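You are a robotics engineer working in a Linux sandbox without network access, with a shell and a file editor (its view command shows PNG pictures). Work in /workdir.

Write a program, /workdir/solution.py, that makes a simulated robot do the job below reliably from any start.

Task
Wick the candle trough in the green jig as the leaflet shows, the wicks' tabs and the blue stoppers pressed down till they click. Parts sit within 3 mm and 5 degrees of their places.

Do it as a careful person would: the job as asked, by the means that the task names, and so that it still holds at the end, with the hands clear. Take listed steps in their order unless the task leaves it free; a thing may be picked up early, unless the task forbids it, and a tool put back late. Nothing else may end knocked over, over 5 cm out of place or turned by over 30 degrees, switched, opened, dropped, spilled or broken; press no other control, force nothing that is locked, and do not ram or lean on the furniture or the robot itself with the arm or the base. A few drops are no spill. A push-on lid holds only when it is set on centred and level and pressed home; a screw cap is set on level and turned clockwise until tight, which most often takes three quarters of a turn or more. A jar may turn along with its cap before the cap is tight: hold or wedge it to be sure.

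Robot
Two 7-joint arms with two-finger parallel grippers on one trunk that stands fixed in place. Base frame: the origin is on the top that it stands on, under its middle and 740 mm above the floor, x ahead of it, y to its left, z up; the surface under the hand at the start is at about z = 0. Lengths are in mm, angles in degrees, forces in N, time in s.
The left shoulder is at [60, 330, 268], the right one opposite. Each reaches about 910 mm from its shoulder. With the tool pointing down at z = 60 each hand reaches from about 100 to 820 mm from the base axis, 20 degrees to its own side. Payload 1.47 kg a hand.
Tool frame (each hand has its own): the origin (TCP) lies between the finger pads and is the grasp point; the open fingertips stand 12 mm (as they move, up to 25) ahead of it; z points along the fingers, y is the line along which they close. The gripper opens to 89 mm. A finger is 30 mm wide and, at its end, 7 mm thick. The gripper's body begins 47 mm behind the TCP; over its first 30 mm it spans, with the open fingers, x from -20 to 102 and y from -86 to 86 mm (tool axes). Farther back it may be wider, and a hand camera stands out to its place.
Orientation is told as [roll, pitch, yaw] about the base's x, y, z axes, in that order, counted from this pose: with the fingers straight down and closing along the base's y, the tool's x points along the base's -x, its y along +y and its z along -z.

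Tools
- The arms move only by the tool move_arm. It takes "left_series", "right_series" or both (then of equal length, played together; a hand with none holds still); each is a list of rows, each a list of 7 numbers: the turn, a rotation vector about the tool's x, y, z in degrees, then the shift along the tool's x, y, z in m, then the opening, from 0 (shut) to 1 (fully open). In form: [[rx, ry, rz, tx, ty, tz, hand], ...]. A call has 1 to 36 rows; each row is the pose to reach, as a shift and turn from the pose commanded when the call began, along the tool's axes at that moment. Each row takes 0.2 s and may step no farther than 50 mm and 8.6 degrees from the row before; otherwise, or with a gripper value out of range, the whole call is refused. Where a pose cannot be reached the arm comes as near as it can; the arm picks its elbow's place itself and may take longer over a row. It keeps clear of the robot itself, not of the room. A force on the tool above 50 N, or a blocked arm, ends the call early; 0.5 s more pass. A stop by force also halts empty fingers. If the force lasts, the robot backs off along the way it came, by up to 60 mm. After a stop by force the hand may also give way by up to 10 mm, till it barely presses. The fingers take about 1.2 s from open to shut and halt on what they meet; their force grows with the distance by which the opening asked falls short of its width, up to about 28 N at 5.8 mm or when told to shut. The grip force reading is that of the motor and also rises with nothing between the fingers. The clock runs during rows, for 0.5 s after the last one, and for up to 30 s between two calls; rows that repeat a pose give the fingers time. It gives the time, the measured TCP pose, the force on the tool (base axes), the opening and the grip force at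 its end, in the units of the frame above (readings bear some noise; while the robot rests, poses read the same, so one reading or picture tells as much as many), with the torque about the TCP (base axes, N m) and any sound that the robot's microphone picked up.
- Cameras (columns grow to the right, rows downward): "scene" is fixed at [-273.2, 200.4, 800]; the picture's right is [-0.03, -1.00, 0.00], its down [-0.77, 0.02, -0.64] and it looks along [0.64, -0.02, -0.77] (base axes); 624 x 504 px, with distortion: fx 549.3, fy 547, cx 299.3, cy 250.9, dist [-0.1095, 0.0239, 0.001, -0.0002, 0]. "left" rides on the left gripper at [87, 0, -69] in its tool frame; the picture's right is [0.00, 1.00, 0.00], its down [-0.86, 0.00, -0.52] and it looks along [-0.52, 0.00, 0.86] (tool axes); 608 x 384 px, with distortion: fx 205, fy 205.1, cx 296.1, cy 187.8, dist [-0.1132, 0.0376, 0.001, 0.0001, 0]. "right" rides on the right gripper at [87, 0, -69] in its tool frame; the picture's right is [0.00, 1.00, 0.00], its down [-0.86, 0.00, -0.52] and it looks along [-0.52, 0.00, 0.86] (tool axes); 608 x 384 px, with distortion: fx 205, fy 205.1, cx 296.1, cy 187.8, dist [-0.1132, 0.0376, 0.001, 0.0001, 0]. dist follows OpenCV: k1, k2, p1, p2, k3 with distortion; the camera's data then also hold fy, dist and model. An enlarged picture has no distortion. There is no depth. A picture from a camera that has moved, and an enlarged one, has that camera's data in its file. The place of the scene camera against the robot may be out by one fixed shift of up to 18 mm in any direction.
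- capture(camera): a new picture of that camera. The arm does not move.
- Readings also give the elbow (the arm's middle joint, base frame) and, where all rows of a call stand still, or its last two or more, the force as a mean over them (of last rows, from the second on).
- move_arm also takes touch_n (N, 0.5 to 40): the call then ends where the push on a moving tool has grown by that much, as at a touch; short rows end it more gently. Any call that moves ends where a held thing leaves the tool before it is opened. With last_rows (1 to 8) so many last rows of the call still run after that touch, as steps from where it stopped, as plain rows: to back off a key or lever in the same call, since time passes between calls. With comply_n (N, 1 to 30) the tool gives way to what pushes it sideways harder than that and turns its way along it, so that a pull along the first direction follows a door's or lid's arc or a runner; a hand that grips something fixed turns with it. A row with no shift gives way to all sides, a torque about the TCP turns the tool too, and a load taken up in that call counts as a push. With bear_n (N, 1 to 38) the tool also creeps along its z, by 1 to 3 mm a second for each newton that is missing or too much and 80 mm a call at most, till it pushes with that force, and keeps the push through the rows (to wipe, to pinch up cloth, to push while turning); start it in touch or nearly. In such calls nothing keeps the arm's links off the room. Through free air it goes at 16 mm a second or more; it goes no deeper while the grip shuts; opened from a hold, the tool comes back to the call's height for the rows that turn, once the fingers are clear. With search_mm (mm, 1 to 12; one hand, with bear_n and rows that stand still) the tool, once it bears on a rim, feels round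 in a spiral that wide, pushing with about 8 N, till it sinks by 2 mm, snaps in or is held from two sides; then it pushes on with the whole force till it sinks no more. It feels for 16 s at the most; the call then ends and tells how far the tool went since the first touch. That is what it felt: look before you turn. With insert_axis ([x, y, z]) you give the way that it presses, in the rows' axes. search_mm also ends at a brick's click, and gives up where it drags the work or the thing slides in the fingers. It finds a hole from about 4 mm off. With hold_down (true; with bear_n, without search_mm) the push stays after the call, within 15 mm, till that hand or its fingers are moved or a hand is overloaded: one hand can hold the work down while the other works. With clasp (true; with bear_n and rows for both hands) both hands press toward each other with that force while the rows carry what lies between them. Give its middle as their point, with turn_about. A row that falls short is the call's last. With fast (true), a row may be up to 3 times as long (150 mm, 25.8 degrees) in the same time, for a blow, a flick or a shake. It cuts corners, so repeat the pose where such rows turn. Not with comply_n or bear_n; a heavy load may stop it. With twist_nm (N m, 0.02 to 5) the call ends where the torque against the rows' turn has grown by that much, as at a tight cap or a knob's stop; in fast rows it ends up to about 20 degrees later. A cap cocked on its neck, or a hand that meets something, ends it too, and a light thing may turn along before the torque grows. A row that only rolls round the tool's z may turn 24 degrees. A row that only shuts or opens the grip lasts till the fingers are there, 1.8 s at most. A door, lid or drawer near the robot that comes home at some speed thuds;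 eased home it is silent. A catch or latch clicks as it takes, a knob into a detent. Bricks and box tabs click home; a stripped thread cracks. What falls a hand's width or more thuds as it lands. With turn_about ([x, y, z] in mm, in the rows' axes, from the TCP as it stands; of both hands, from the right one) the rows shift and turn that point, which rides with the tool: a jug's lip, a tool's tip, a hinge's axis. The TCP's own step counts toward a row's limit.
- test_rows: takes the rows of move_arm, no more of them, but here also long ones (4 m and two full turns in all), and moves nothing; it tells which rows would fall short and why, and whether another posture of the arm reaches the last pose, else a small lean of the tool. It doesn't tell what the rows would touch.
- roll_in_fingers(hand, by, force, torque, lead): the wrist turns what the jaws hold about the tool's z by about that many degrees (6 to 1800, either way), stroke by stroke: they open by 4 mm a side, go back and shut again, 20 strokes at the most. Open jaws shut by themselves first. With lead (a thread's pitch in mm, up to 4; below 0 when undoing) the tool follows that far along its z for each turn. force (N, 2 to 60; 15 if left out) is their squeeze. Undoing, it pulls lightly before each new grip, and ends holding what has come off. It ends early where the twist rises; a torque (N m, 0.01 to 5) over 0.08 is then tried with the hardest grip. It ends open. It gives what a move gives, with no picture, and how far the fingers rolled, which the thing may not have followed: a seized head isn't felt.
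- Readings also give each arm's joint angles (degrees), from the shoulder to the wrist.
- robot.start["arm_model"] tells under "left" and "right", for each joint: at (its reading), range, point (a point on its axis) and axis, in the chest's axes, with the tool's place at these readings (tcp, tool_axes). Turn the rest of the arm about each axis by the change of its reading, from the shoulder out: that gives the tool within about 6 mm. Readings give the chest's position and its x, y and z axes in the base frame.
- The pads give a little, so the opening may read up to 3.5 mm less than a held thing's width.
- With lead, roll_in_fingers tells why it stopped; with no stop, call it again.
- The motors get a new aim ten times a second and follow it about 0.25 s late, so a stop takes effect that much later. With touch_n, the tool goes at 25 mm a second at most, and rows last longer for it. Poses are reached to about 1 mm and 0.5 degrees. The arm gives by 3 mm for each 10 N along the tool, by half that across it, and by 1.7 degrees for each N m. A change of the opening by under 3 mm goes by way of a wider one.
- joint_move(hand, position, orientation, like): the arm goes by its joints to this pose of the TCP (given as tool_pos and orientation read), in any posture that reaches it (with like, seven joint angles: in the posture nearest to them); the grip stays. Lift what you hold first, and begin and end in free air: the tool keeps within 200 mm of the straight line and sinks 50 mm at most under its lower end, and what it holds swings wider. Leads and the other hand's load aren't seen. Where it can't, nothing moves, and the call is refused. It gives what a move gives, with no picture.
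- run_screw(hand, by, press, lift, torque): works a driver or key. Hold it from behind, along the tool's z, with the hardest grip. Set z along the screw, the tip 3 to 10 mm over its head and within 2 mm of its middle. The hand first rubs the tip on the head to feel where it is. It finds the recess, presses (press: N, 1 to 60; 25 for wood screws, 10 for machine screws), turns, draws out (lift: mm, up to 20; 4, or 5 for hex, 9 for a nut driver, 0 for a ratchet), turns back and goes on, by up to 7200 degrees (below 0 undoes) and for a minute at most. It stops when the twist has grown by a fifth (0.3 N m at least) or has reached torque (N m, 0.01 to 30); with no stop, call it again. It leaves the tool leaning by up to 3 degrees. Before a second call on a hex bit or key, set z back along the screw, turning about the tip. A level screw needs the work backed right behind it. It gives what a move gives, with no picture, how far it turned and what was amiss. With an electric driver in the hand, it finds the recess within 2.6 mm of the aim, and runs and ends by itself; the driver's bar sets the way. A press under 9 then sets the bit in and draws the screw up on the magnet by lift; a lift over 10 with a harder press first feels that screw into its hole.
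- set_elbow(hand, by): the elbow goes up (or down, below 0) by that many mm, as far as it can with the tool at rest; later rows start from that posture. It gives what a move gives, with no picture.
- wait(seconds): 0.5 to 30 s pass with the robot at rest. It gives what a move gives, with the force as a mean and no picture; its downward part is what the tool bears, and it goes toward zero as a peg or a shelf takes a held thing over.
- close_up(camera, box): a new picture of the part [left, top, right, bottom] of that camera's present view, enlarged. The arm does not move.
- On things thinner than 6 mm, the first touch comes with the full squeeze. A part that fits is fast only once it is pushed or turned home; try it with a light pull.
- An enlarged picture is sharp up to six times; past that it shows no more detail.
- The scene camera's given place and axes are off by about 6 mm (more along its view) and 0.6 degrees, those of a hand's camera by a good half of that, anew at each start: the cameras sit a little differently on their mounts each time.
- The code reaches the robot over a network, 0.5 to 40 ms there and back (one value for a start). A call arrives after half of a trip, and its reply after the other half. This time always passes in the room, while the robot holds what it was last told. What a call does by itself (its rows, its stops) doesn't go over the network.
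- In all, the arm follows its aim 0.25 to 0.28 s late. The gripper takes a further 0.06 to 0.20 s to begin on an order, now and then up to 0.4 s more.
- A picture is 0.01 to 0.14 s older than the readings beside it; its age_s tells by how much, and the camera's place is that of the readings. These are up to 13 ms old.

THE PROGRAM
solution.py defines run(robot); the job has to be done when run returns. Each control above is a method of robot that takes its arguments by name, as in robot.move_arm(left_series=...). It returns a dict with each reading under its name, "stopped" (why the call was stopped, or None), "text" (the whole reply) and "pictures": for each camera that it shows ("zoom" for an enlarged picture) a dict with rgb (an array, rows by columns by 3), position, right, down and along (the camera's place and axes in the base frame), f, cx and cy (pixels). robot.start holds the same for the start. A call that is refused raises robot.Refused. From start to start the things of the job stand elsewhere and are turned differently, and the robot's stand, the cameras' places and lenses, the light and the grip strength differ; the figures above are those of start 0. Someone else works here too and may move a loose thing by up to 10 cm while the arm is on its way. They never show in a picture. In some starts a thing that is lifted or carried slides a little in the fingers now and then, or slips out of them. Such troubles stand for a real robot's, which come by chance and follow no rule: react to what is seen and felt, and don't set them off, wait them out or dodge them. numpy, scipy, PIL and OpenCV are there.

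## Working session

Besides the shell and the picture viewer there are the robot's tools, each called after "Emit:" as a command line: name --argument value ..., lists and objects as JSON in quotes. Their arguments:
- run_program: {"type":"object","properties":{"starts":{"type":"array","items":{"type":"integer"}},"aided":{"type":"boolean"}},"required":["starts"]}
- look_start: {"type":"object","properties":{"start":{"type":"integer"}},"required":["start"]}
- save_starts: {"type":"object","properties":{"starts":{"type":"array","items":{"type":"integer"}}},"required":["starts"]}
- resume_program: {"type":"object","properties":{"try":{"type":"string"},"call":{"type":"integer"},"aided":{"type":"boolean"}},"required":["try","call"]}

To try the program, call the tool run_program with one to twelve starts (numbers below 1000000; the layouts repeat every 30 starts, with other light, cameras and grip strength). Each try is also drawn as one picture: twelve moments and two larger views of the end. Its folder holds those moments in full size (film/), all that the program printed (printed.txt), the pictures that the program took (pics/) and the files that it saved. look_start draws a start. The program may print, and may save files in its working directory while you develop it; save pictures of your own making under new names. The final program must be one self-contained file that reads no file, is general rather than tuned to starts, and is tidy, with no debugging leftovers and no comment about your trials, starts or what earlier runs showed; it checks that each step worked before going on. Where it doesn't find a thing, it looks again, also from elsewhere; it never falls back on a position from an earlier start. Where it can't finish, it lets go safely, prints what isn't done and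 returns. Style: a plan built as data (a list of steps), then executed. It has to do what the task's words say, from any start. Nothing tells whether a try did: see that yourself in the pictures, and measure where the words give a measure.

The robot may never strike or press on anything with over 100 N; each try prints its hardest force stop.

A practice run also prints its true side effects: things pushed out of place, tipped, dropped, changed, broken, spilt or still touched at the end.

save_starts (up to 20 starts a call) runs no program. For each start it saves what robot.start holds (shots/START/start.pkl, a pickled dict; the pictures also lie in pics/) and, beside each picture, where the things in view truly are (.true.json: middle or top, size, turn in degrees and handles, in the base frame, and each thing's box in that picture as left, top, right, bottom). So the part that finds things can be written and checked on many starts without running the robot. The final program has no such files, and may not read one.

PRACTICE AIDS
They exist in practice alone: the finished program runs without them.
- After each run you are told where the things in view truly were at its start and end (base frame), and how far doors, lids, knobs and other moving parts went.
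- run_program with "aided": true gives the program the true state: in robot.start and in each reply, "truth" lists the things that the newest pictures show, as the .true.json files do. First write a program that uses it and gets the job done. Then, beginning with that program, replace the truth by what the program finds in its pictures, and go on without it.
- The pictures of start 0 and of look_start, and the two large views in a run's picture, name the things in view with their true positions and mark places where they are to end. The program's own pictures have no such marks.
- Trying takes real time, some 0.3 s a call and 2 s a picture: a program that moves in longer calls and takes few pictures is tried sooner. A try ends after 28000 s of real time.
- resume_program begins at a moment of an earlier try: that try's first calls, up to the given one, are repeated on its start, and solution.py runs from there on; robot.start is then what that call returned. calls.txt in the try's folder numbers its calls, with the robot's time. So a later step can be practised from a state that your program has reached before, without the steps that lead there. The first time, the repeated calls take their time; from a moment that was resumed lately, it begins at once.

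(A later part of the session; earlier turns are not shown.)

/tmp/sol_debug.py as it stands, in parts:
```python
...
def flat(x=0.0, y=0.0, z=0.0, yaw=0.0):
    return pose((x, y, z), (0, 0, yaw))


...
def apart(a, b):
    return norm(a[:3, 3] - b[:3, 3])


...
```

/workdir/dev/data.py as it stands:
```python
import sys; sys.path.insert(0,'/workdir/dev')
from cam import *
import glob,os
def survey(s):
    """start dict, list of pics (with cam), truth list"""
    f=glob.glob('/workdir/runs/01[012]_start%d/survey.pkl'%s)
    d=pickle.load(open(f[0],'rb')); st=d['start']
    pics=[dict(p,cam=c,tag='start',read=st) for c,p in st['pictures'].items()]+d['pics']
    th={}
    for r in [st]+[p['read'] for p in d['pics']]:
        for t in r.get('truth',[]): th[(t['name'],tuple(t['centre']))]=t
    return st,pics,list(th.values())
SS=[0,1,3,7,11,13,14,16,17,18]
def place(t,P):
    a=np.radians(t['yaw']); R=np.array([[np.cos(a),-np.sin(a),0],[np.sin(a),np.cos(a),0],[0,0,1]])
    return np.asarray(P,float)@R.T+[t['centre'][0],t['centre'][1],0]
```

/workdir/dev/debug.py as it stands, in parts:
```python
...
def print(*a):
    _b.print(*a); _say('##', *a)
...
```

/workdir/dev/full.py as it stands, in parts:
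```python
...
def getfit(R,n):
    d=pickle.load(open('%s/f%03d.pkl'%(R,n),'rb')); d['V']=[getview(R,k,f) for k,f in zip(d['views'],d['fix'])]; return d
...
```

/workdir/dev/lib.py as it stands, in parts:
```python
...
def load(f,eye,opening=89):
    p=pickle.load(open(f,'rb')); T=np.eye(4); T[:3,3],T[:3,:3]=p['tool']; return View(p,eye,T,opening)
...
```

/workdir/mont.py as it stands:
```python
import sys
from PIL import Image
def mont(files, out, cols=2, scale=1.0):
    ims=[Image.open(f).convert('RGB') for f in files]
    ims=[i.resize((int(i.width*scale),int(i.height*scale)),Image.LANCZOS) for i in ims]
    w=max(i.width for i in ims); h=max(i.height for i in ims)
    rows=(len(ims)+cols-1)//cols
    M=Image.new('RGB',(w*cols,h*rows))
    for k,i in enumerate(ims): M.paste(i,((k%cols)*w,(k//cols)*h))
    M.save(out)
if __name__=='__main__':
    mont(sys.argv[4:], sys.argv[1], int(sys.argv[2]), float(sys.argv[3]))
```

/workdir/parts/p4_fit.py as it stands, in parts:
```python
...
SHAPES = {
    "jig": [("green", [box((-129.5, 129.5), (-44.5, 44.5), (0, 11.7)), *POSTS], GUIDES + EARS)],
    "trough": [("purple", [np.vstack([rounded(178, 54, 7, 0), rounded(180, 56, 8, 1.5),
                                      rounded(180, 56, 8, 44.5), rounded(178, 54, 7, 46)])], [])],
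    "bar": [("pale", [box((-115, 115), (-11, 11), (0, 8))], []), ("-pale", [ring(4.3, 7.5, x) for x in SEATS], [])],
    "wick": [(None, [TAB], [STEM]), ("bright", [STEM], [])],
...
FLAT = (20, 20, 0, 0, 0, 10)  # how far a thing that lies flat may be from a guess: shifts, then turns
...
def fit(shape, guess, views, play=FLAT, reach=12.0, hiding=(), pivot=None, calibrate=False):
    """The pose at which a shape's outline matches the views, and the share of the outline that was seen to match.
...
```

Emit:
run_program --starts '[0,1,2,7,8,9,11,12,13,14,16,17]' --aided true

```text
start 0: the program ran to its end; ended at 499 s after 375 calls; force stops 0; side effects: none; picture: runs/029_start0/film.png
truly, at the start (base frame, mm): candle trough middle [565.0, 360.0, 23.0], turned -95.0 degrees; centring bar middle [376.0, 417.0, 16.0], turned -140.0 degrees; trough wick middle [160.0, 1.0, 51.0], turned -109.0 degrees; wick stopper middle [147.0, 175.0, 18.0], turned -130.0 degrees; trough wick middle [146.0, -41.0, 51.0], turned -109.0 degrees; wick stopper middle [117.0, 142.0, 18.0], turned -130.0 degrees; trough wick middle [131.0, -84.0, 51.0], turned -109.0 degrees; wick stopper middle [87.0, 109.0, 18.0], turned -130.0 degrees; leaflet middle [429.0, -7.0, 133.0], turned -138.0 degrees; bar rest middle [368.0, 427.0, 6.0], turned -140.0 degrees; wick holder middle [146.0, -41.0, 7.0], turned -109.0 degrees; stopper holder middle [117.0, 142.0, 7.0], turned -132.0 degrees
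truly, at the end (base frame, mm): candle trough middle [328.0, 203.0, 35.0], turned -135.0 degrees; centring bar middle [327.0, 203.0, 62.0], turned -135.0 degrees; trough wick middle [366.0, 242.0, 62.0], turned -45.0 degrees; wick stopper middle [366.0, 242.0, 70.0], turned -132.0 degrees; trough wick middle [328.0, 203.0, 62.0], turned -75.0 degrees; wick stopper middle [327.0, 203.0, 70.0], turned -138.0 degrees; trough wick middle [289.0, 164.0, 62.0], turned -75.0 degrees; wick stopper middle [289.0, 164.0, 70.0], turned -75.0 degrees; leaflet middle [429.0, -7.0, 133.0], turned -138.0 degrees; bar rest middle [368.0, 427.0, 6.0], turned -140.0 degrees; stopper holder middle [117.0, 142.0, 7.0], turned -132.0 degrees; wick holder middle [146.0, -40.0, 7.0], turned -108.0 degrees
POP at call 262
real time 448

start 1: the program ran to its end; ended at 315 s after 222 calls; force stops 0; side effects: none; picture: runs/029_start1/film.png
truly, at the start (base frame, mm): candle trough middle [169.0, 25.0, 23.0], turned -29.0 degrees; centring bar middle [-12.0, -117.0, 16.0], turned -49.0 degrees; trough wick middle [542.0, -268.0, 51.0], turned -65.0 degrees; wick stopper middle [232.0, -387.0, 18.0], turned -7.0 degrees; trough wick middle [561.0, -309.0, 51.0], turned -65.0 degrees; wick stopper middle [276.0, -394.0, 18.0], turned -7.0 degrees; trough wick middle [580.0, -350.0, 51.0], turned -65.0 degrees; wick stopper middle [321.0, -401.0, 18.0], turned -7.0 degrees; leaflet middle [548.0, 20.0, 133.0], turned -48.0 degrees; wick holder middle [561.0, -309.0, 7.0], turned -65.0 degrees; stopper holder middle [276.0, -394.0, 7.0], turned -9.0 degrees
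truly, at the end (base frame, mm): candle trough middle [292.0, -167.0, 35.0], turned -45.0 degrees; centring bar middle [-12.0, -117.0, 16.0], turned -49.0 degrees; trough wick middle [252.0, -128.0, 62.0], turned -45.0 degrees; wick stopper middle [232.0, -387.0, 18.0], turned -7.0 degrees; trough wick middle [292.0, -167.0, 62.0], turned -45.0 degrees; wick stopper middle [276.0, -394.0, 18.0], turned -7.0 degrees; trough wick middle [331.0, -206.0, 62.0], turned -45.0 degrees; wick stopper middle [321.0, -401.0, 18.0], turned -7.0 degrees; leaflet middle [548.0, 20.0, 133.0], turned -48.0 degrees; stopper holder middle [276.0, -394.0, 7.0], turned -9.0 degrees; wick holder middle [560.0, -309.0, 7.0], turned -65.0 degrees; bar rest middle [-22.0, -126.0, 6.0], turned -49.0 degrees
slid? trough [ 0.88 -0.01 -6.37] q0.98
slid? wick [ 1.35 -0.14  6.71] q0.97
the left hand can't get there; trying again
the left hand can't get there; trying again
the left hand can't get there; trying again
the left hand can't get there; trying again
the left hand can't get there; trying again
the left hand can't get there; trying again
Traceback (most recent call last):
  File "solution.py", line 1413, in run
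    else: _run(spy)
          ~~~~^^^^^
  File "solution.py", line 1325, in run
    carry_out(cell, step)
    ~~~~~~~~~^^^^^^^^^^^^
  File "solution.py", line 1318, in carry_out
    raise Trouble(f"the {step.part} could not be put in")
<run_path>.Trouble: the bar could not be put in

real time 303

start 2: the program ran to its end; ended at 502 s after 361 calls; force stops 0; side effects: none; picture: runs/029_start2/film.png
truly, at the start (base frame, mm): candle trough middle [576.0, 392.0, 23.0], turned -155.0 degrees; centring bar middle [434.0, 446.0, 16.0], turned -136.0 degrees; trough wick middle [268.0, 47.0, 51.0], turned -141.0 degrees; wick stopper middle [134.0, 235.0, 18.0], turned -107.0 degrees; trough wick middle [234.0, 19.0, 51.0], turned -141.0 degrees; wick stopper middle [119.0, 193.0, 18.0], turned -107.0 degrees; trough wick middle [199.0, -10.0, 51.0], turned -141.0 degrees; wick stopper middle [105.0, 150.0, 18.0], turned -107.0 degrees; leaflet middle [554.0, -8.0, 133.0], turned -145.0 degrees; bar rest middle [425.0, 455.0, 6.0], turned -136.0 degrees; wick holder middle [234.0, 19.0, 7.0], turned -141.0 degrees
truly, at the end (base frame, mm): candle trough middle [327.0, 204.0, 35.0], turned -135.0 degrees; centring bar middle [327.0, 203.0, 62.0], turned -135.0 degrees; trough wick middle [366.0, 243.0, 62.0], turned -105.0 degrees; wick stopper middle [366.0, 242.0, 70.0], turned -130.0 degrees; trough wick middle [327.0, 204.0, 62.0], turned -105.0 degrees; wick stopper middle [327.0, 203.0, 70.0], turned -137.0 degrees; trough wick middle [288.0, 165.0, 62.0], turned -105.0 degrees; wick stopper middle [288.0, 165.0, 70.0], turned -133.0 degrees; wick holder middle [234.0, 19.0, 7.0], turned -141.0 degrees; stopper holder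 middle [119.0, 193.0, 7.0], turned -109.0 degrees; leaflet middle [554.0, -8.0, 133.0], turned -145.0 degrees; bar rest middle [425.0, 455.0, 6.0], turned -136.0 degrees
POP at call 240
POP at call 342
real time 447

start 7: the program ran to its end; ended at 758 s after 510 calls; force stops 0; side effects: none; picture: runs/029_start7/film.png
truly, at the start (base frame, mm): candle trough middle [431.0, 208.0, 23.0], turned -134.0 degrees; centring bar middle [256.0, 272.0, 16.0], turned -144.0 degrees; trough wick middle [111.0, -140.0, 51.0], turned -171.0 degrees; wick stopper middle [-65.0, -82.0, 18.0], turned -135.0 degrees; trough wick middle [66.0, -148.0, 51.0], turned -171.0 degrees; wick stopper middle [-99.0, -113.0, 18.0], turned -135.0 degrees; trough wick middle [22.0, -155.0, 51.0], turned -171.0 degrees; wick stopper middle [-132.0, -143.0, 18.0], turned -135.0 degrees; leaflet middle [429.0, -57.0, 133.0], turned -133.0 degrees; bar rest middle [248.0, 282.0, 6.0], turned -144.0 degrees
truly, at the end (base frame, mm): candle trough middle [185.0, 62.0, 35.0], turned -135.0 degrees; centring bar middle [186.0, 61.0, 62.0], turned -135.0 degrees; trough wick middle [224.0, 101.0, 62.0], turned -135.0 degrees; wick stopper middle [225.0, 100.0, 70.0], turned 167.0 degrees; trough wick middle [185.0, 62.0, 62.0], turned -165.0 degrees; wick stopper middle [186.0, 61.0, 70.0], turned -168.0 degrees; trough wick middle [146.0, 23.0, 62.0], turned -135.0 degrees; wick stopper middle [147.0, 23.0, 70.0], turned 160.0 degrees; leaflet middle [429.0, -57.0, 133.0], turned -133.0 degrees; wick holder middle [66.0, -147.0, 7.0], turned -170.0 degrees; bar rest middle [248.0, 282.0, 6.0], turned -144.0 degrees; stopper holder middle [-99.0, -113.0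, 7.0], turned -137.0 degrees
the stopper is not where it was; trying again
the stopper is not where it was; trying again
POP at call 327
the stopper is not where it was; trying again
the stopper is not where it was; trying again
the stopper is not where it was; trying again
slid? stopper [0.03 0.3  0.88] q0.97
real time 720

start 8: the program ran to its end; ended at 495 s after 363 calls; force stops 0; side effects: none; picture: runs/029_start8/film.png
truly, at the start (base frame, mm): candle trough middle [633.0, 340.0, 23.0], turned -111.0 degrees; centring bar middle [475.0, 478.0, 16.0], turned -123.0 degrees; trough wick middle [205.0, -33.0, 51.0], turned -165.0 degrees; wick stopper middle [139.0, 170.0, 18.0], turned -161.0 degrees; trough wick middle [162.0, -45.0, 51.0], turned -165.0 degrees; wick stopper middle [96.0, 157.0, 18.0], turned -161.0 degrees; trough wick middle [118.0, -56.0, 51.0], turned -165.0 degrees; wick stopper middle [53.0, 144.0, 18.0], turned -161.0 degrees; wick holder middle [162.0, -45.0, 7.0], turned -165.0 degrees; bar rest middle [464.0, 485.0, 6.0], turned -123.0 degrees; leaflet middle [621.0, 57.0, 133.0], turned -134.0 degrees; stopper holder middle [96.0, 157.0, 7.0], turned -163.0 degrees
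truly, at the end (base frame, mm): candle trough middle [328.0, 203.0, 35.0], turned -135.0 degrees; centring bar middle [328.0, 203.0, 62.0], turned -135.0 degrees; trough wick middle [367.0, 242.0, 62.0], turned -105.0 degrees; wick stopper middle [367.0, 242.0, 70.0], turned -172.0 degrees; trough wick middle [328.0, 203.0, 62.0], turned -105.0 degrees; wick stopper middle [328.0, 203.0, 70.0], turned -163.0 degrees; trough wick middle [289.0, 164.0, 62.0], turned -135.0 degrees; wick stopper middle [289.0, 164.0, 70.0], turned -175.0 degrees; stopper holder middle [96.0, 157.0, 7.0], turned -163.0 degrees; leaflet middle [621.0, 57.0, 133.0], turned -134.0 degrees; bar rest middle [464.0, 485.0, 6.0], turned -123.0 degrees; wick holder middle [162.0, -44.0, 7.0], turned -165.0 degrees
slid? wick [-0.57 -0.17  1.38] q0.92
slid? bar [-1.29 -0.02  0.85] q0.92
slid? stopper [-0.1   0.15  1.39] q0.90
POP at call 261
real time 447

start 9: the program ran to its end; ended at 494 s after 345 calls; force stops 0; side effects: none; picture: runs/029_start9/film.png
truly, at the start (base frame, mm): candle trough middle [518.0, 281.0, 23.0], turned -128.0 degrees; centring bar middle [365.0, 459.0, 16.0], turned -152.0 degrees; trough wick middle [246.0, 41.0, 51.0], turned -161.0 degrees; wick stopper middle [169.0, 163.0, 18.0], turned -144.0 degrees; trough wick middle [203.0, 26.0, 51.0], turned -161.0 degrees; wick stopper middle [132.0, 138.0, 18.0], turned -144.0 degrees; trough wick middle [161.0, 11.0, 51.0], turned -161.0 degrees; wick stopper middle [94.0, 113.0, 18.0], turned -144.0 degrees; leaflet middle [524.0, -28.0, 133.0], turned -140.0 degrees; bar rest middle [359.0, 470.0, 6.0], turned -152.0 degrees; wick holder middle [203.0, 26.0, 7.0], turned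 -161.0 degrees
truly, at the end (base frame, mm): candle trough middle [328.0, 203.0, 35.0], turned -135.0 degrees; centring bar middle [327.0, 203.0, 62.0], turned -135.0 degrees; trough wick middle [367.0, 242.0, 62.0], turned -135.0 degrees; wick stopper middle [169.0, 163.0, 18.0], turned -144.0 degrees; trough wick middle [328.0, 203.0, 62.0], turned -135.0 degrees; wick stopper middle [132.0, 138.0, 18.0], turned -144.0 degrees; trough wick middle [289.0, 164.0, 62.0], turned -135.0 degrees; wick stopper middle [311.0, 160.0, 64.0], turned -109.0 degrees; stopper holder middle [132.0, 138.0, 7.0], turned -146.0 degrees; wick holder middle [202.0, 27.0, 7.0], turned -160.0 degrees; leaflet middle [524.0, -28.0, 133.0], turned -140.0 degrees; bar rest middle [359.0, 470.0, 6.0], turned -152.0 degrees
the stopper did not click; trying again
the stopper did not click; trying again
the stopper did not click; trying again
the stopper did not click; trying again
the stopper did not click; trying again
the stopper did not click; trying again
Traceback (most recent call last):
  File "solution.py", line 1413, in run
    else: _run(spy)
          ~~~~^^^^^
  File "solution.py", line 1325, in run
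    carry_out(cell, step)
    ~~~~~~~~~^^^^^^^^^^^^
  File "solution.py", line 1318, in carry_out
    raise Trouble(f"the {step.part} could not be put in")
<run_path>.Trouble: the stopper could not be put in

real time 413

start 11: the program ran to its end; ended at 594 s after 408 calls; force stops 0; side effects: none; picture: runs/029_start11/film.png
truly, at the start (base frame, mm): candle trough middle [537.0, 310.0, 23.0], turned -146.0 degrees; centring bar middle [353.0, 418.0, 16.0], turned -142.0 degrees; trough wick middle [237.0, -48.0, 51.0], turned -131.0 degrees; wick stopper middle [169.0, 131.0, 18.0], turned -99.0 degrees; trough wick middle [207.0, -81.0, 51.0], turned -131.0 degrees; wick stopper middle [160.0, 87.0, 18.0], turned -99.0 degrees; trough wick middle [177.0, -115.0, 51.0], turned -131.0 degrees; wick stopper middle [151.0, 43.0, 18.0], turned -99.0 degrees; leaflet middle [593.0, 56.0, 133.0], turned -137.0 degrees; bar rest middle [344.0, 428.0, 6.0], turned -142.0 degrees; wick holder middle [207.0, -81.0, 7.0], turned -131.0 degrees; stopper holder middle [160.0, 87.0, 7.0], turned -102.0 degrees
truly, at the end (base frame, mm): candle trough middle [328.0, 202.0, 35.0], turned -135.0 degrees; centring bar middle [328.0, 203.0, 62.0], turned -135.0 degrees; trough wick middle [367.0, 241.0, 62.0], turned -75.0 degrees; wick stopper middle [169.0, 131.0, 18.0], turned -99.0 degrees; trough wick middle [328.0, 202.0, 62.0], turned -105.0 degrees; wick stopper middle [160.0, 87.0, 18.0], turned -99.0 degrees; trough wick middle [289.0, 164.0, 62.0], turned -75.0 degrees; wick stopper middle [289.0, 164.0, 70.0], turned -82.0 degrees; stopper holder middle [160.0, 87.0, 7.0], turned -102.0 degrees; wick holder middle [207.0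, -81.0, 7.0], turned -131.0 degrees; bar rest middle [344.0, 428.0, 6.0], turned -142.0 degrees; leaflet middle [593.0, 56.0, 133.0], turned -137.0 degrees
the trough left the fingers; trying again
slid? wick [ 2.23 -0.12  6.86] q0.97
POP at call 261
POP at call 293
POP at call 323
a wick's tab is out of its ring; trying again
the stopper did not click; trying again
the stopper did not click; trying again
the stopper did not click; trying again
the stopper did not click; trying again
the stopper did not click; trying again
Traceback (most recent call last):
  File "solution.py", line 1413, in run
    else: _run(spy)
          ~~~~^^^^^
  File "solution.py", line 1325, in run
    carry_out(cell, step)
    ~~~~~~~~~^^^^^^^^^^^^
  File "solution.py", line 1318, in carry_out
    raise Trouble(f"the {step.part} could not be put in")
<run_path>.Trouble: the stopper could not be put in

real time 515

start 12: the program ran to its end; ended at 621 s after 374 calls; force stops 0; side effects: wk trough is still touched; picture: runs/029_start12/film.png
truly, at the start (base frame, mm): candle trough middle [539.0, 353.0, 23.0], turned -132.0 degrees; centring bar middle [456.0, 510.0, 16.0], turned -143.0 degrees; trough wick middle [255.0, -95.0, 51.0], turned -164.0 degrees; wick stopper middle [68.0, 162.0, 18.0], turned -164.0 degrees; trough wick middle [212.0, -107.0, 51.0], turned -164.0 degrees; wick stopper middle [25.0, 151.0, 18.0], turned -164.0 degrees; trough wick middle [168.0, -120.0, 51.0], turned -164.0 degrees; wick stopper middle [-19.0, 140.0, 18.0], turned -164.0 degrees; leaflet middle [564.0, 102.0, 133.0], turned -128.0 degrees; wick holder middle [212.0, -107.0, 7.0], turned -164.0 degrees; bar rest middle [449.0, 520.0, 6.0], turned -143.0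 degrees
truly, at the end (base frame, mm): candle trough middle [334.0, 208.0, 192.0], turned -135.0 degrees; centring bar middle [456.0, 510.0, 16.0], turned -143.0 degrees; trough wick middle [255.0, -95.0, 51.0], turned -164.0 degrees; wick stopper middle [68.0, 162.0, 18.0], turned -164.0 degrees; trough wick middle [212.0, -107.0, 51.0], turned -164.0 degrees; wick stopper middle [25.0, 151.0, 18.0], turned -164.0 degrees; trough wick middle [168.0, -120.0, 51.0], turned -164.0 degrees; wick stopper middle [-19.0, 140.0, 18.0], turned -164.0 degrees; leaflet middle [564.0, 102.0, 133.0], turned -128.0 degrees; stopper holder middle [25.0, 151.0, 7.0], turned -166.0 degrees; wick holder middle [212.0, -107.0, 7.0], turned -164.0 degrees; bar rest middle [449.0, 520.0, 6.0], turned -143.0 degrees
slid? trough [0.19 0.11 0.35] q0.59
slid? trough [ 1.32 -0.04 22.58] q0.34
slid? trough [ 0.56 -0.12 11.61] q0.06
slid? trough [0.4  0.06 6.49] q0.03
slid? trough [ 0.36 -0.    7.31] q0.03
slid? trough [ 0.98 -0.07 12.23] q0.07
the trough does not go in; trying again
slid? trough [ 0.44 -0.28 10.84] q0.03
slid? trough [ 0.57 -0.07 12.27] q0.04
slid? trough [ 0.43 -0.23 10.55] q0.02
slid? trough [ 0.45 -0.25 10.96] q0.04
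slid? trough [ 0.52 -0.06 11.94] q0.03
slid? trough [ 0.47 -0.29 11.23] q0.03
the trough does not go in; trying again
slid? trough [0.42 0.07 7.78] q0.02
slid? trough [0.44 0.03 7.7 ] q0.02
slid? trough [0.45 0.05 7.69] q0.03
slid? trough [0.47 0.12 7.83] q0.02
slid? trough [0.42 0.03 7.88] q0.03
slid? trough [0.42 0.14 6.83] q0.02
the trough does not go in; trying again
slid? trough [ 0.44 -0.05  8.19] q0.02
slid? trough [ 0.45 -0.13 10.03] q0.03
slid? trough [0.42 0.2  6.57] q0.03
slid? trough [0.47 0.14 7.72] q0.02
slid? trough [0.48 0.01 8.45] q0.02
slid? trough [ 0.45 -0.07  9.74] q0.02
the trough does not go in; trying again
slid? trough [ 0.47 -0.1  10.02] q0.03
slid? trough [ 0.47 -0.1  10.21] q0.02
slid? trough [ 0.46 -0.12 10.01] q0.03
slid? trough [ 0.46 -0.06  9.81] q0.02
slid? trough [ 0.48 -0.08  8.95] q0.03
slid? trough [0.45 0.02 8.16] q0.02
the trough does not go in; trying again
slid? trough [ 0.47 -0.13 10.19] q0.03
slid? trough [ 0.46 -0.03  9.17] q0.02
slid? trough [ 0.47 -0.13 10.2 ] q0.03
slid? trough [0.46 0.11 7.75] q0.02
slid? trough [0.49 0.01 8.63] q0.02
slid? trough [0.43 0.18 7.22] q0.02
the trough does not go in; trying again
Traceback (most recent call last):
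  File "solution.py", line 1413, in run
    else: _run(spy)
          ~~~~^^^^^
  File "solution.py", line 1325, in run
    carry_out(cell, step)
    ~~~~~~~~~^^^^^^^^^^^^
  File "solution.py", line 1318, in carry_out
    raise Trouble(f"the {step.part} could not be put in")
<run_path>.Trouble: the trough could not be put in

real time 603

start 13: the program ran to its end; ended at 68 s after 43 calls; force stops 0; side effects: none; picture: runs/029_start13/film.png
truly, at the start (base frame, mm): candle trough middle [111.0, 80.0, 23.0], turned -61.0 degrees; centring bar middle [10.0, -139.0, 16.0], turned -41.0 degrees; trough wick middle [518.0, -329.0, 51.0], turned -53.0 degrees; wick stopper middle [415.0, -383.0, 18.0], turned -53.0 degrees; trough wick middle [544.0, -365.0, 51.0], turned -53.0 degrees; wick stopper middle [440.0, -420.0, 18.0], turned -53.0 degrees; trough wick middle [571.0, -401.0, 51.0], turned -53.0 degrees; wick stopper middle [466.0, -457.0, 18.0], turned -53.0 degrees; leaflet middle [489.0, -36.0, 133.0], turned -32.0 degrees; stopper holder middle [440.0, -420.0, 7.0], turned -55.0 degrees; wick holder middle [544.0, -365.0, 7.0], turned -53.0 degrees
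truly, at the end (base frame, mm): candle trough middle [111.0, 80.0, 23.0], turned -61.0 degrees; centring bar middle [10.0, -139.0, 16.0], turned -41.0 degrees; trough wick middle [518.0, -329.0, 51.0], turned -53.0 degrees; wick stopper middle [415.0, -383.0, 18.0], turned -53.0 degrees; trough wick middle [544.0, -365.0, 51.0], turned -53.0 degrees; wick stopper middle [440.0, -420.0, 18.0], turned -53.0 degrees; trough wick middle [571.0, -401.0, 51.0], turned -53.0 degrees; wick stopper middle [466.0, -457.0, 18.0], turned -53.0 degrees; bar rest middle [2.0, -149.0, 6.0], turned -41.0 degrees; leaflet middle [489.0, -36.0, 133.0], turned -32.0 degrees; stopper holder middle [440.0, -420.0, 7.0], turned -55.0 degrees; wick holder middle [544.0, -365.0, 7.0], turned -53.0 degrees
the right arm's move was refused: it found no way there; nothing moved; trying again
  ~~~~~~~~~^^^^^^^^^^^^
  File "solution.py", line 1317, in carry_out
    hand.rise(200)
    ~~~~~~~~~^^^^^
  File "solution.py", line 710, in rise
    self.glide(raised(self.aim, height - self.aim[2, 3]), step)
    ~~~~~~~~~~^^^^^^^^^^^^^^^^^^^^^^^^^^^^^^^^^^^^^^^^^^^^^^^^^
  File "solution.py", line 694, in glide
    raise Trouble(f"the {self.side} hand did not get where it was sent ({stopped or 'out of reach'})")
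<run_path>.Trouble: the right hand did not get where it was sent (out of reach)

real time 86

start 14: the program ran to its end; ended at 498 s after 360 calls; force stops 0; side effects: none; picture: runs/029_start14/film.png
truly, at the start (base frame, mm): candle trough middle [609.0, 293.0, 23.0], turned -84.0 degrees; centring bar middle [443.0, 513.0, 16.0], turned -139.0 degrees; trough wick middle [237.0, 38.0, 51.0], turned -148.0 degrees; wick stopper middle [127.0, 136.0, 18.0], turned -139.0 degrees; trough wick middle [199.0, 14.0, 51.0], turned -148.0 degrees; wick stopper middle [92.0, 107.0, 18.0], turned -139.0 degrees; trough wick middle [161.0, -10.0, 51.0], turned -148.0 degrees; wick stopper middle [57.0, 79.0, 18.0], turned -139.0 degrees; leaflet middle [427.0, -1.0, 133.0], turned -131.0 degrees; bar rest middle [434.0, 523.0, 6.0], turned -139.0 degrees; wick holder middle [199.0, 14.0, 7.0], turned -148.0 degrees
truly, at the end (base frame, mm): candle trough middle [327.0, 203.0, 35.0], turned -135.0 degrees; centring bar middle [327.0, 202.0, 62.0], turned -135.0 degrees; trough wick middle [366.0, 242.0, 62.0], turned -105.0 degrees; wick stopper middle [366.0, 241.0, 70.0], turned -156.0 degrees; trough wick middle [327.0, 203.0, 62.0], turned -105.0 degrees; wick stopper middle [327.0, 202.0, 70.0], turned -165.0 degrees; trough wick middle [289.0, 164.0, 62.0], turned -105.0 degrees; wick stopper middle [288.0, 164.0, 70.0], turned -95.0 degrees; leaflet middle [427.0, -1.0, 133.0], turned -131.0 degrees; wick holder middle [198.0, 15.0, 7.0], turned -149.0 degrees; stopper holder middle [92.0, 108.0, 7.0], turned -141.0 degrees; bar rest middle [434.0, 523.0, 6.0], turned -139.0 degrees
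POP at call 252
real time 443

start 16: the program ran to its end; ended at 248 s after 174 calls; force stops 0; side effects: none; picture: runs/029_start16/film.png
truly, at the start (base frame, mm): candle trough middle [460.0, 275.0, 23.0], turned -140.0 degrees; centring bar middle [389.0, 429.0, 16.0], turned -140.0 degrees; trough wick middle [136.0, -97.0, 51.0], turned -143.0 degrees; wick stopper middle [-5.0, 112.0, 18.0], turned -136.0 degrees; trough wick middle [100.0, -124.0, 51.0], turned -143.0 degrees; wick stopper middle [-38.0, 82.0, 18.0], turned -136.0 degrees; trough wick middle [64.0, -151.0, 51.0], turned -143.0 degrees; wick stopper middle [-72.0, 52.0, 18.0], turned -136.0 degrees; leaflet middle [469.0, -37.0, 133.0], turned -146.0 degrees; bar rest middle [381.0, 439.0, 6.0], turned -140.0 degrees; wick holder middle [100.0, -124.0, 7.0], turned -143.0 degrees
truly, at the end (base frame, mm): candle trough middle [256.0, 132.0, 35.0], turned -135.0 degrees; centring bar middle [389.0, 429.0, 16.0], turned -140.0 degrees; trough wick middle [142.0, -47.0, 15.0], turned 173.0 degrees; wick stopper middle [-5.0, 112.0, 18.0], turned -136.0 degrees; trough wick middle [256.0, 132.0, 62.0], turned -105.0 degrees; wick stopper middle [-38.0, 82.0, 18.0], turned -136.0 degrees; trough wick middle [217.0, 93.0, 62.0], turned -105.0 degrees; wick stopper middle [-72.0, 52.0, 18.0], turned -136.0 degrees; wick holder middle [100.0, -123.0, 7.0], turned -143.0 degrees; stopper holder middle [-38.0, 82.0, 7.0], turned -138.0 degrees; leaflet middle [469.0, -37.0, 133.0], turned -146.0 degrees
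slid? wick [1.56 0.05 5.16] q0.83
the wick left the fingers; trying again
Traceback (most recent call last):
  File "solution.py", line 1413, in run
    else: _run(spy)
          ~~~~^^^^^
  File "solution.py", line 1325, in run
    carry_out(cell, step)
    ~~~~~~~~~^^^^^^^^^^^^
  File "solution.py", line 1296, in carry_out
    search(cell, cell.active, thing)
    ~~~~~~^^^^^^^^^^^^^^^^^^^^^^^^^^
  File "solution.py", line 1136, in search
    raise SystemError(f"the {thing.name} is nowhere to be seen")
SystemError: the wick is nowhere to be seen

real time 245

start 17: the program ran to its end; ended at 236 s after 173 calls; force stops 0; side effects: none; picture: runs/029_start17/film.png
truly, at the start (base frame, mm): candle trough middle [339.0, 321.0, 23.0], turned -79.0 degrees; centring bar middle [185.0, 419.0, 16.0], turned -93.0 degrees; trough wick middle [214.0, -141.0, 51.0], turned -55.0 degrees; wick stopper middle [37.0, -110.0, 18.0], turned -72.0 degrees; trough wick middle [240.0, -178.0, 51.0], turned -55.0 degrees; wick stopper middle [49.0, -153.0, 18.0], turned -72.0 degrees; trough wick middle [266.0, -214.0, 51.0], turned -55.0 degrees; wick stopper middle [62.0, -197.0, 18.0], turned -72.0 degrees; leaflet middle [516.0, 49.0, 133.0], turned -86.0 degrees; wick holder middle [240.0, -178.0, 7.0], turned -55.0 degrees
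truly, at the end (base frame, mm): candle trough middle [188.0, 75.0, 35.0], turned -90.0 degrees; centring bar middle [185.0, 419.0, 16.0], turned -93.0 degrees; trough wick middle [188.0, 130.0, 62.0], turned -90.0 degrees; wick stopper middle [37.0, -110.0, 18.0], turned -72.0 degrees; trough wick middle [188.0, 75.0, 62.0], turned -30.0 degrees; wick stopper middle [49.0, -153.0, 18.0], turned -72.0 degrees; trough wick middle [189.0, 20.0, 62.0], turned -30.0 degrees; wick stopper middle [62.0, -197.0, 18.0], turned -72.0 degrees; leaflet middle [516.0, 49.0, 133.0], turned -86.0 degrees; bar rest middle [172.0, 420.0, 6.0], turned -93.0 degrees; wick holder middle [239.0, -178.0, 7.0], turned -55.0 degrees; stopper holder middle [49.0, -153.0, 7.0], turned -74.0 degrees
slid? wick [ 1.45 -0.23  3.16] q0.71
the right hand can't get there; trying again
the right hand can't get there; trying again
the right hand can't get there; trying again
the right hand can't get there; trying again
the right hand can't get there; trying again
the right hand can't get there; trying again
Traceback (most recent call last):
  File "solution.py", line 1413, in run
    else: _run(spy)
          ~~~~^^^^^
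  File "solution.py", line 1325, in run
    carry_out(cell, step)
    ~~~~~~~~~^^^^^^^^^^^^
  File "solution.py", line 1318, in carry_out
    raise Trouble(f"the {step.part} could not be put in")
<run_path>.Trouble: the bar could not be put in

real time 227
```

```bash
cd /workdir; tail -22 runs/029_start1/log.txt | head -14 | cut -c1-170; echo; grep -A12 "STEP bar" runs/029_start17/log.txt | head -24| cut -c1-170; echo; tail -32 runs/029_start13/log.txt | head -22 | cut -c1-200; echo;  grep -A32 "STEP trough" runs/029_start12/log.txt | tail -22 | cut -c1-170
```

```text
 299 ## the left hand can't get there; trying again
 300 218 move_ l t311 [356.8, -182.7, 210.4] [  0  15 -13] F [0.5, -0.4, 0.0] w 45.6 n1   
 300 ## STEP bar left 15
 301 219 move_ l t312 [356.8, -182.7, 210.4] [  0  15 -13] F [0.7, 0.3, 0.3] w 45.6 n1   
 301 ## the left hand can't get there; trying again
 301 220 move_ l t313 [356.8, -182.8, 210.4] [  0  15 -13] F [-0.1, -0.6, 0.1] w 45.6 n1   
 302 ## STEP bar left 30
 302 221 move_ l t314 [356.8, -182.7, 210.4] [  0  15 -13] F [-0.8, 0.2, -0.2] w 45.6 n1   
 302 ## the left hand can't get there; trying again
 303 222 move_ l t315 [356.8, -182.7, 210.4] [  0  15 -13] F [-1.2, -0.3, -0.6] w 45.6 n1   
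 303 ## Traceback (most recent call last):
  File "solution.py", line 1413, in run
    else: _run(spy)
          ~~~~^^^^^

 219 ## STEP bar right 15
 220 162 move_ r t226 [188.3, 130.8, 218.7] [   0    0 -120] F [-0.1, -0.2, 0.3] w 46.0 n1   
 220 ## the right hand can't get there; trying again
 220 163 move_ r t227 [188.3, 130.8, 218.7] [   0    0 -120] F [0.0, -0.6, -0.1] w 46.0 n1   
 221 ## STEP bar right -15
 221 164 move_ r t228 [188.3, 130.8, 218.7] [   0    0 -120] F [-1.0, 0.8, 0.7] w 46.0 n1   
 221 ## the right hand can't get there; trying again
 222 165 move_ r t229 [188.3, 130.8, 218.7] [   0    0 -120] F [1.1, 0.8, 0.0] w 46.0 n1   
 222 ## STEP bar right 15
 223 166 move_ r t230 [188.3, 130.8, 218.7] [   0    0 -120] F [-0.4, 0.0, -0.5] w 46.0 n1   
 223 ## the right hand can't get there; trying again
 223 167 move_ r t231 [188.3, 130.8, 218.7] [   0    0 -120] F [0.2, -0.6, 0.0] w 46.0 n1   
 223 ## STEP bar right -15
 224 168 move_ r t232 [188.3, 130.8, 218.7] [   0    0 -120] F [-1.0, -0.8, 0.4] w 46.0 n1   
 224 ## the right hand can't get there; trying again
 224 169 move_ r t233 [188.3, 130.8, 218.7] [   0    0 -120] F [-0.4, -0.4, -0.1] w 46.0 n1   
 225 ## STEP bar right 15
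 225 170 move_ r t234 [188.3, 130.8, 218.7] [   0    0 -120] F [0.2, 0.1, -0.1] w 46.0 n1   
 225 ## the right hand can't get there; trying again
 226 171 move_ r t234 [188.3, 130.8, 218.7] [   0    0 -120] F [0.1, 0.0, -0.5] w 46.0 n1   
 226 ## STEP bar right -30
 227 172 move_ r t236 [188.3, 130.8, 218.7] [   0    0 -120] F [-0.8, 1.2, 0.2] w 46.0 n1   
 227 ## the right hand can't get there; trying again
 227 173 move_ r t236 [188.3, 130.8, 218.7] [   0    0 -120] F [-0.5, 0.8, -0.1] w 46.0 n1   

  57 14 joint r t31 [322.3, -183.0, 148.8] [  0   0 -20] F [-0.8, -0.5, -0.5] w 89.0 q [  24  -28    5  157    3   51 -133] dq 1   
  60 17 joint r t34 [336.7, -195.1, 173.0] [11  0 -9] F [0.5, 0.0, 0.0] w 89.0 q [  46  -37  -26  158   -8   50 -141] dq 0   
  61 18 joint r t35 [323.4, -186.9, 142.8] [22  5  4] F [-0.6, -0.7, 0.5] w 89.0 q [  68  -46  -57  160  -20   48 -150] dq 0   
  62 19 joint r t37 [343.7, -149.1, 188.2] [14 12 26] F [0.0, -0.2, -0.3] w 89.0 q [ 106  -50  -70  136  -30   76 -147] dq 1   
  63 20 joint r t38 [366.4, -110.3, 197.1] [ 0 25 40] F [0.9, -0.6, 0.0] w 89.0 q [ 143  -56  -82  111  -41  104 -144] dq 1   
  65 23 joint r t42 [333.7, -127.3, 238.3] [-11  10 -45] F [0.4, -0.5, -0.4] w 89.0 q [113 -46 -64 127 -28  87 -71] dq 3   
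  66 24 joint r t44 [303.2, -138.5, 221.9] [ -11   -2 -130] F [-0.8, -0.2, -0.3] w 89.0 q [ 83 -39 -44 143 -16  71   2] dq 4   
  67 25 joint r t46 [284.7, -166.1, 152.2] [  0 -10 140] F [0.5, 0.1, 1.0] w 89.0 q [ 62 -36 -32 158 -10  57  81] dq 3   
  70 28 joint r t49 [225.0, -159.6, 145.8] [  7  -4 136] F [0.7, 0.5, -0.3] w 89.0 q [ 60 -38 -18 162  -8  62  94] dq 3   
  71 29 joint r t51 [201.7, -138.7, 196.5] [  0  25 160] F [0.6, 0.3, -0.2] w 89.0 q [ 79 -50  -2 163 -28  72 108] dq 2   
  74 32 joint r t54 [247.5, -167.4, 157.2] [  19   17 -174] F [-0.7, 0.3, 0.0] w 89.0 q [ 77 -38 -15 162 -35  69  80] dq 4   
  74 33 joint r t56 [285.0, -177.7, 152.5] [   0  -10 -140] F [-0.5, -0.2, 0.4] w 89.0 q [ 82 -36 -45 152 -26  69  18] dq 3   
  79 36 joint r t60 [302.9, -235.6, 210.8] [  0  15 -80] F [-0.6, -0.9, -0.2] w 89.0 q [ 50 -54 -36 157 -15  68 -68] dq 1   
  82   fit001 jig q0.96 [ 291.83 -167.5     0.  ] y135.2 l0.0 d [-0.17  4.5   0.  ] CAL [ 3.49 -1.05 -3.16] [-0.31  0.04 -0.18]
  83 39 move_ r t64 [303.0, -235.2, 211.0] [  0  15 -80] F [0.9, -0.6, 0.5] w 84.0 n1   
  85 40 joint r t66 [200.3, -154.4, 138.2] [-13  -5 -74] F [-0.6, 0.9, -0.9] w 84.0 q [ 64 -33 -15 160  -5  66 -50] dq 1   
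  85 41 joint_move REFUSED it found no way there; nothing moved
  85 ## the right arm's move was refused: it found no way there; nothing moved; trying again
  85 42 move_ r t67 [201.6, -154.3, 137.9] [-13  -4 -74] F [-0.3, 0.9, -0.3] w 84.0 n1   
  86 43 move_ r t68 [200.1, -153.9, 161.8] [-13  -4 -74] F [0.0, -0.6, 0.5] w 84.0 n7   right hand out of reach, approached as far as the arm can: row 2 (row 2: the arm would meet the other arm; short
  86 ##   ~~~~~~~~~^^^^^^^^^^^^
  File "solution.py", line 1317, in carry_out

  80   fit001 jig q0.96 [327.39 202.94   0.  ] y45.0 l0.0 d [ 7.39 -5.06  0.  ] CAL [-4.68  4.06  1.99] [-0.32  0.08 -0.41]
  81 33 move_ l t53 [331.6, 143.0, 210.2] [  0  15 -80] F [0.6, 0.1, -0.5] w 83.8 n1   
  84 34 joint l t56 [528.3, 356.1, 150.3] [   0    0 -132] F [-1.2, 0.4, 0.6] w 83.8 q [  1   5  -4 124   0  50  45] dq 8   
  87   fit002 trough q0.79 [533.02 346.64   0.  ] y48.4 l0.0 d [ 5.02 -9.36  0.  ] 
  88 38 move_ l t59 [532.5, 346.9, 78.8] [   0    0 -132] F [-0.1, 0.4, 0.1] w 83.8 n7   
  91   fit003 trough q0.76 [532.12 345.65   0.  ] y48.3 l0.0 d [-0.9  -0.99  0.  ] 
  92 41 move_ l t64 [532.0, 345.0, 35.1] [   0    0 -132] F [-0.3, 0.4, 0.1] w 83.8 n6 touch 5  
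  94   fit004 trough q0.72 [531.37 344.45   0.  ] y48.5 l0.0 d [-0.75 -1.2   0.  ] 
  95 44 move_ l t67 [532.0, 345.2, 35.2] [   0    0 -132] F [0.2, 0.5, 0.4] w 55.9 n1   
  97 45 move_ l t70 [532.5, 345.8, 135.3] [   0    0 -132] F [-0.5, 0.3, -3.4] w 55.9 n8   
  99 46 joint l t71 [327.9, 203.6, 163.1] [   0    0 -135] F [-0.3, 0.1, -2.4] w 55.9 q [ 16 -31   9 156   6  54  65] dq 0   
 101   fit005 trough q0.58 [ -0.59   0.07 -17.18] y-0.1 l0.1 d [0.42 0.04 0.02] 
 102   fit006 trough q0.59 [ -0.82   0.14 -16.85] y-0.1 l0.3 d [0.19 0.11 0.35] 
 102 ## slid? trough [0.19 0.11 0.35] q0.59
 104 50 move_ l t76 [327.4, 203.2, 104.9] [   0    0 -135] F [-0.4, 0.0, -2.9] w 55.9 n7 touch 8  
 105 51 move_ l t77 [327.5, 203.2, 105.1] [   0    0 -135] F [-0.7, -0.7, -2.6] w 55.9 n1   
 105 52 move_ l t78 [328.9, 203.7, 105.3] [   0    0 -135] F [-0.4, 0.0, -2.5] w 55.9 n1   
 106 53 move_ l t79 [327.3, 203.2, 104.4] [   0    0 -135] F [0.3, -0.3, -2.8] w 55.9 n1   
 107 54 move_ l t79 [328.2, 203.0, 104.8] [   0    0 -135] F [0.6, 0.7, -2.7] w 55.9 n1   
 110 55 move_ l t83 [328.3, 203.0, 77.5] [   0    1 -135] F [0.4, 0.6, -1.6] w 55.9 n24 touch 8 STOP stopped in row 17 (left hand): the force 
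 112 56 move_ l t86 [327.4, 203.2, 163.7] [   0    1 -135] F [-0.7, -0.1, -2.7] w 55.9 n8   
 114   fit007 trough q0.01 [ -0.67   0.42 -16.85] y-0.1 l0.3 d [0.  0.2 0. ] 
```

```bash
cd /workdir; python mont.py v/a.png 3 1 runs/029_start12/f002_0.jpg runs/029_start12/f003_0.jpg runs/029_start12/f004_0.jpg runs/029_start12/f005_0.jpg runs/029_start12/f007_0.jpg runs/029_start12/f001_0.jpg
```

```text
(no output)
```

View /workdir/v/a.png

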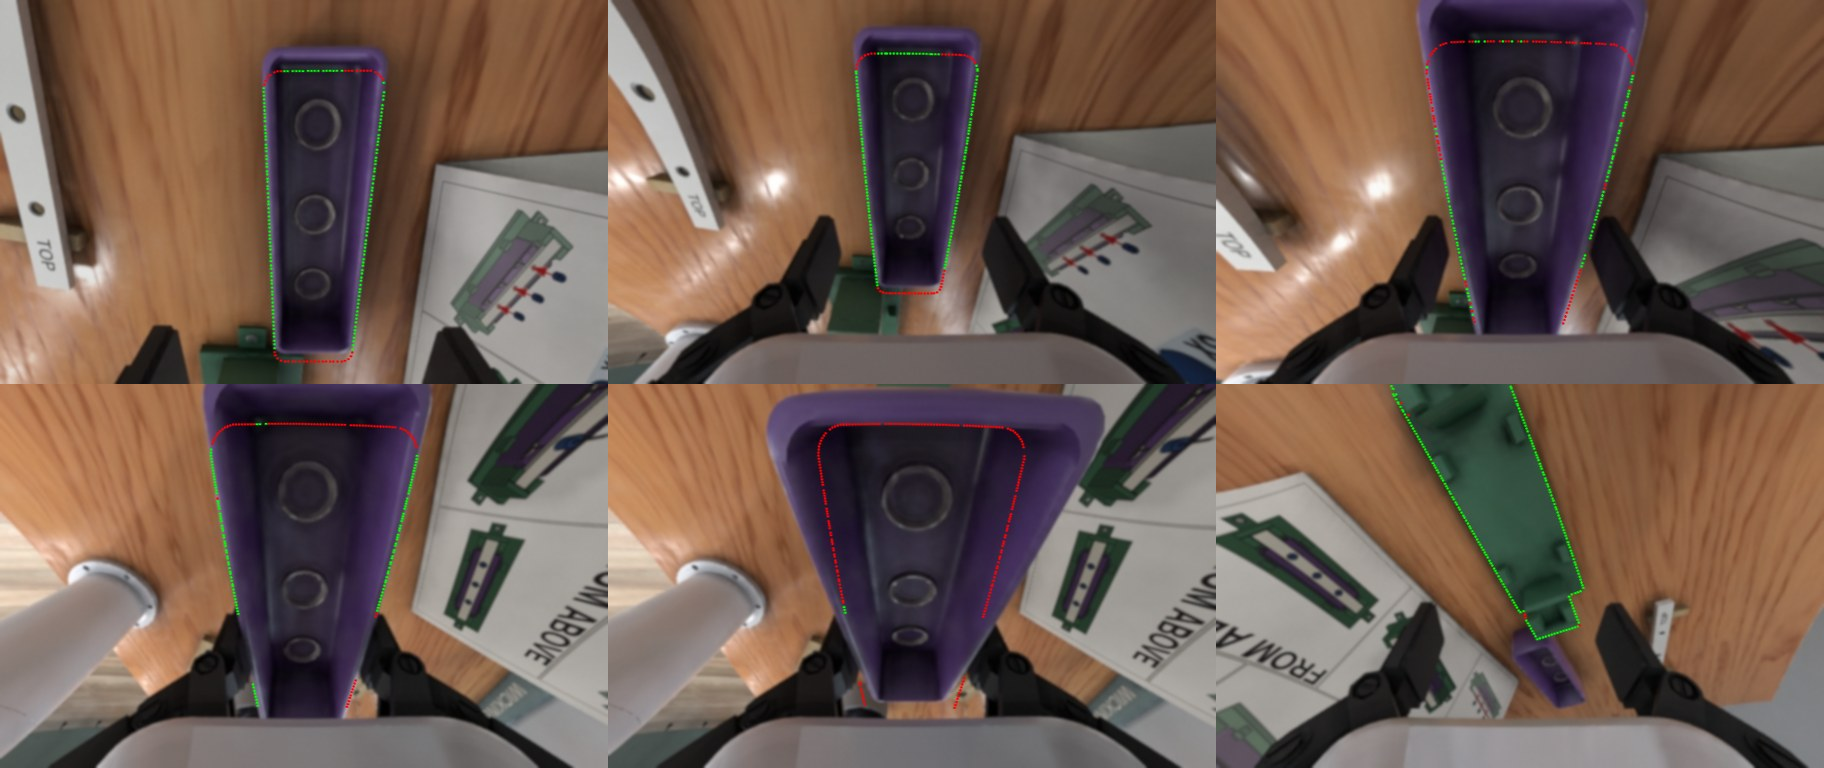

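```bash
cd /workdir; cat > dev/t_rob.py <<'E'
exec(open('/workdir/dev/full.py').read())
import re
from multiprocessing import Pool
cases=[]
for R in sorted(glob.glob('/workdir/runs/02[89]_*')):
    last=None
    fs=[(int(f[-7:-4]),pickle.load(open(f,'rb'))) for f in sorted(glob.glob(R+'/f*.pkl'))]
    seen=set()
    for i,(n,d) in enumerate(fs):
        if d['reach']==16 and len(d['views'])==1 and d['name'] in('trough','bar','wick holder','stopper holder') and d['name'] not in seen:
            seen.add(d['name']); ref=d['place']
            if R.endswith('029_start12') and d['name']=='trough': ref=flat(539,353,0,48)
            cases.append((R,n,d['name'],ref))
def one(c):
    R,n,name,ref=c; d=getfit(R,n); rng=np.random.default_rng(n); out=[]
    for k in range(6):
        g=d['guess'] if k==0 else ref@flat(*rng.uniform(-10,10,2),0,rng.uniform(-4,4))
        P,q=fit(SHAPES[name],g,d['V'],FLAT,16,d['hiding']); out.append((apart(P,ref),q))
    return out
t0=time.time()
with Pool(2) as p: res=p.map(one,cases)
bad=0
for c,o in zip(cases,res):
    b=sum(e>3 for e,q in o); bad+=b
    if b or min(q for e,q in o)<0.75: print(c[0][-12:],c[1],c[2],' '.join('%.1f/%.2f'%x for x in o))
print(len(cases)*6,'bad',bad,'t',time.time()-t0)
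E
OMP_NUM_THREADS=1 python dev/t_rob.py
```

```text
s/028_start6 8 wick holder 0.0/0.62 0.0/0.63 0.0/0.62 0.0/0.62 0.0/0.62 0.0/0.63
s/029_start0 42 stopper holder 0.0/0.60 0.0/0.60 0.0/0.60 0.0/0.60 0.0/0.60 0.0/0.60
/029_start11 49 stopper holder 0.0/0.89 0.0/0.89 1.3/0.55 1.3/0.54 1.3/0.55 1.3/0.55
/029_start12 2 trough 8.7/0.79 0.3/0.95 8.7/0.79 0.3/0.95 0.3/0.95 0.3/0.95
s/029_start7 43 stopper holder 0.0/0.61 0.0/0.61 0.0/0.61 2.9/0.91 0.0/0.61 2.9/0.91
276 bad 2 t 29.787928104400635
```

```bash
cd /workdir; grep -B4 "not where" runs/029_start7/log.txt | cut -c1-150 | head -40; python mont.py v/a.png 3 1 runs/029_start7/f04[3-8]_0.jpg
```

```text
 413   fit045 stopper holder q0.58 [ -98.22 -113.58    0.  ] y42.2 l0.0 d [ 2.12 -2.6   0.  ] 
 413   fit046 stopper q1.00 [-131.74 -144.13   14.  ] y42.2 l0.0 d [-1.97  2.   -0.  ] 
 414 246 move_ r t376 [-132.0, -143.7, 40.8] [  0   0 -78] F [0.5, -0.4, 0.2] w 33.7 n5 touch 5  
 415   fit047 stopper holder q0.43 [ -97.85 -113.44    0.  ] y42.2 l0.0 d [0.37 0.14 0.  ] 
 415 ## the stopper is not where it was; trying again
--
 441   fit053 stopper holder q0.53 [ -97.62 -113.62    0.  ] y42.2 l0.0 d [ 0.13 -0.17  0.  ] 
 441   fit054 stopper q1.00 [-130.93 -144.11   14.  ] y42.2 l0.0 d [ 0.13 -0.01  0.  ] 
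 442 272 move_ r t413 [-130.7, -143.9, 43.6] [  0 -15 -48] F [0.3, -0.1, -0.8] w 33.7 n5 touch 5  
 444   fit055 stopper holder q0.40 [ -97.08 -113.59    0.  ] y42.2 l0.0 d [0.55 0.03 0.  ] 
 444 ## the stopper is not where it was; trying again
--
 558   fit069 stopper holder q0.58 [ -98.18 -113.32    0.  ] y42.2 l0.0 d [ 0.46 -0.3   0.  ] 
 558   fit070 stopper q1.00 [ -98.16 -113.42   14.  ] y42.2 l0.0 d [-0.01 -0.   -0.  ] 
 559 350 move_ r t542 [-98.0, -114.2, 41.7] [  0   0 -48] F [0.0, -0.5, -0.4] w 34.2 n5 touch 5  
 561   fit071 stopper holder q0.39 [ -97.98 -113.7     0.  ] y42.1 l0.0 d [ 0.21 -0.39  0.  ] 
 561 ## the stopper is not where it was; trying again
--
 585   fit075 stopper holder q0.68 [ -98.29 -112.49    0.  ] y42.2 l0.0 d [-0.01  0.31  0.  ] 
 585   fit076 stopper q1.00 [ -98.29 -112.65   14.  ] y42.2 l0.0 d [-0.01 -0.13  0.  ] 
 587 374 move_ r t574 [-98.2, -112.2, 66.3] [  0 -15 -48] F [0.3, 0.5, -0.8] w 34.2 n8   
 588   fit077 stopper holder q0.49 [ -98.   -113.18    0.  ] y42.2 l0.0 d [ 0.29 -0.69  0.  ] 
 588 ## the stopper is not where it was; trying again
--
 610   fit083 stopper holder q0.60 [ -98.22 -113.24    0.  ] y42.3 l0.0 d [ 0.22 -0.06  0.  ] 
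 610   fit084 stopper q1.00 [ -98.23 -113.37   14.  ] y42.3 l0.0 d [-0.03 -0.04  0.  ] 
 611 402 move_ r t609 [-98.4, -113.4, 41.2] [  0   0 -48] F [0.7, -0.7, 0.5] w 34.2 n5 touch 5  
 612   fit085 stopper holder q0.39 [ -97.86 -113.48    0.  ] y42.1 l0.0 d [ 0.36 -0.24  0.  ] 
 612 ## the stopper is not where it was; trying again
```

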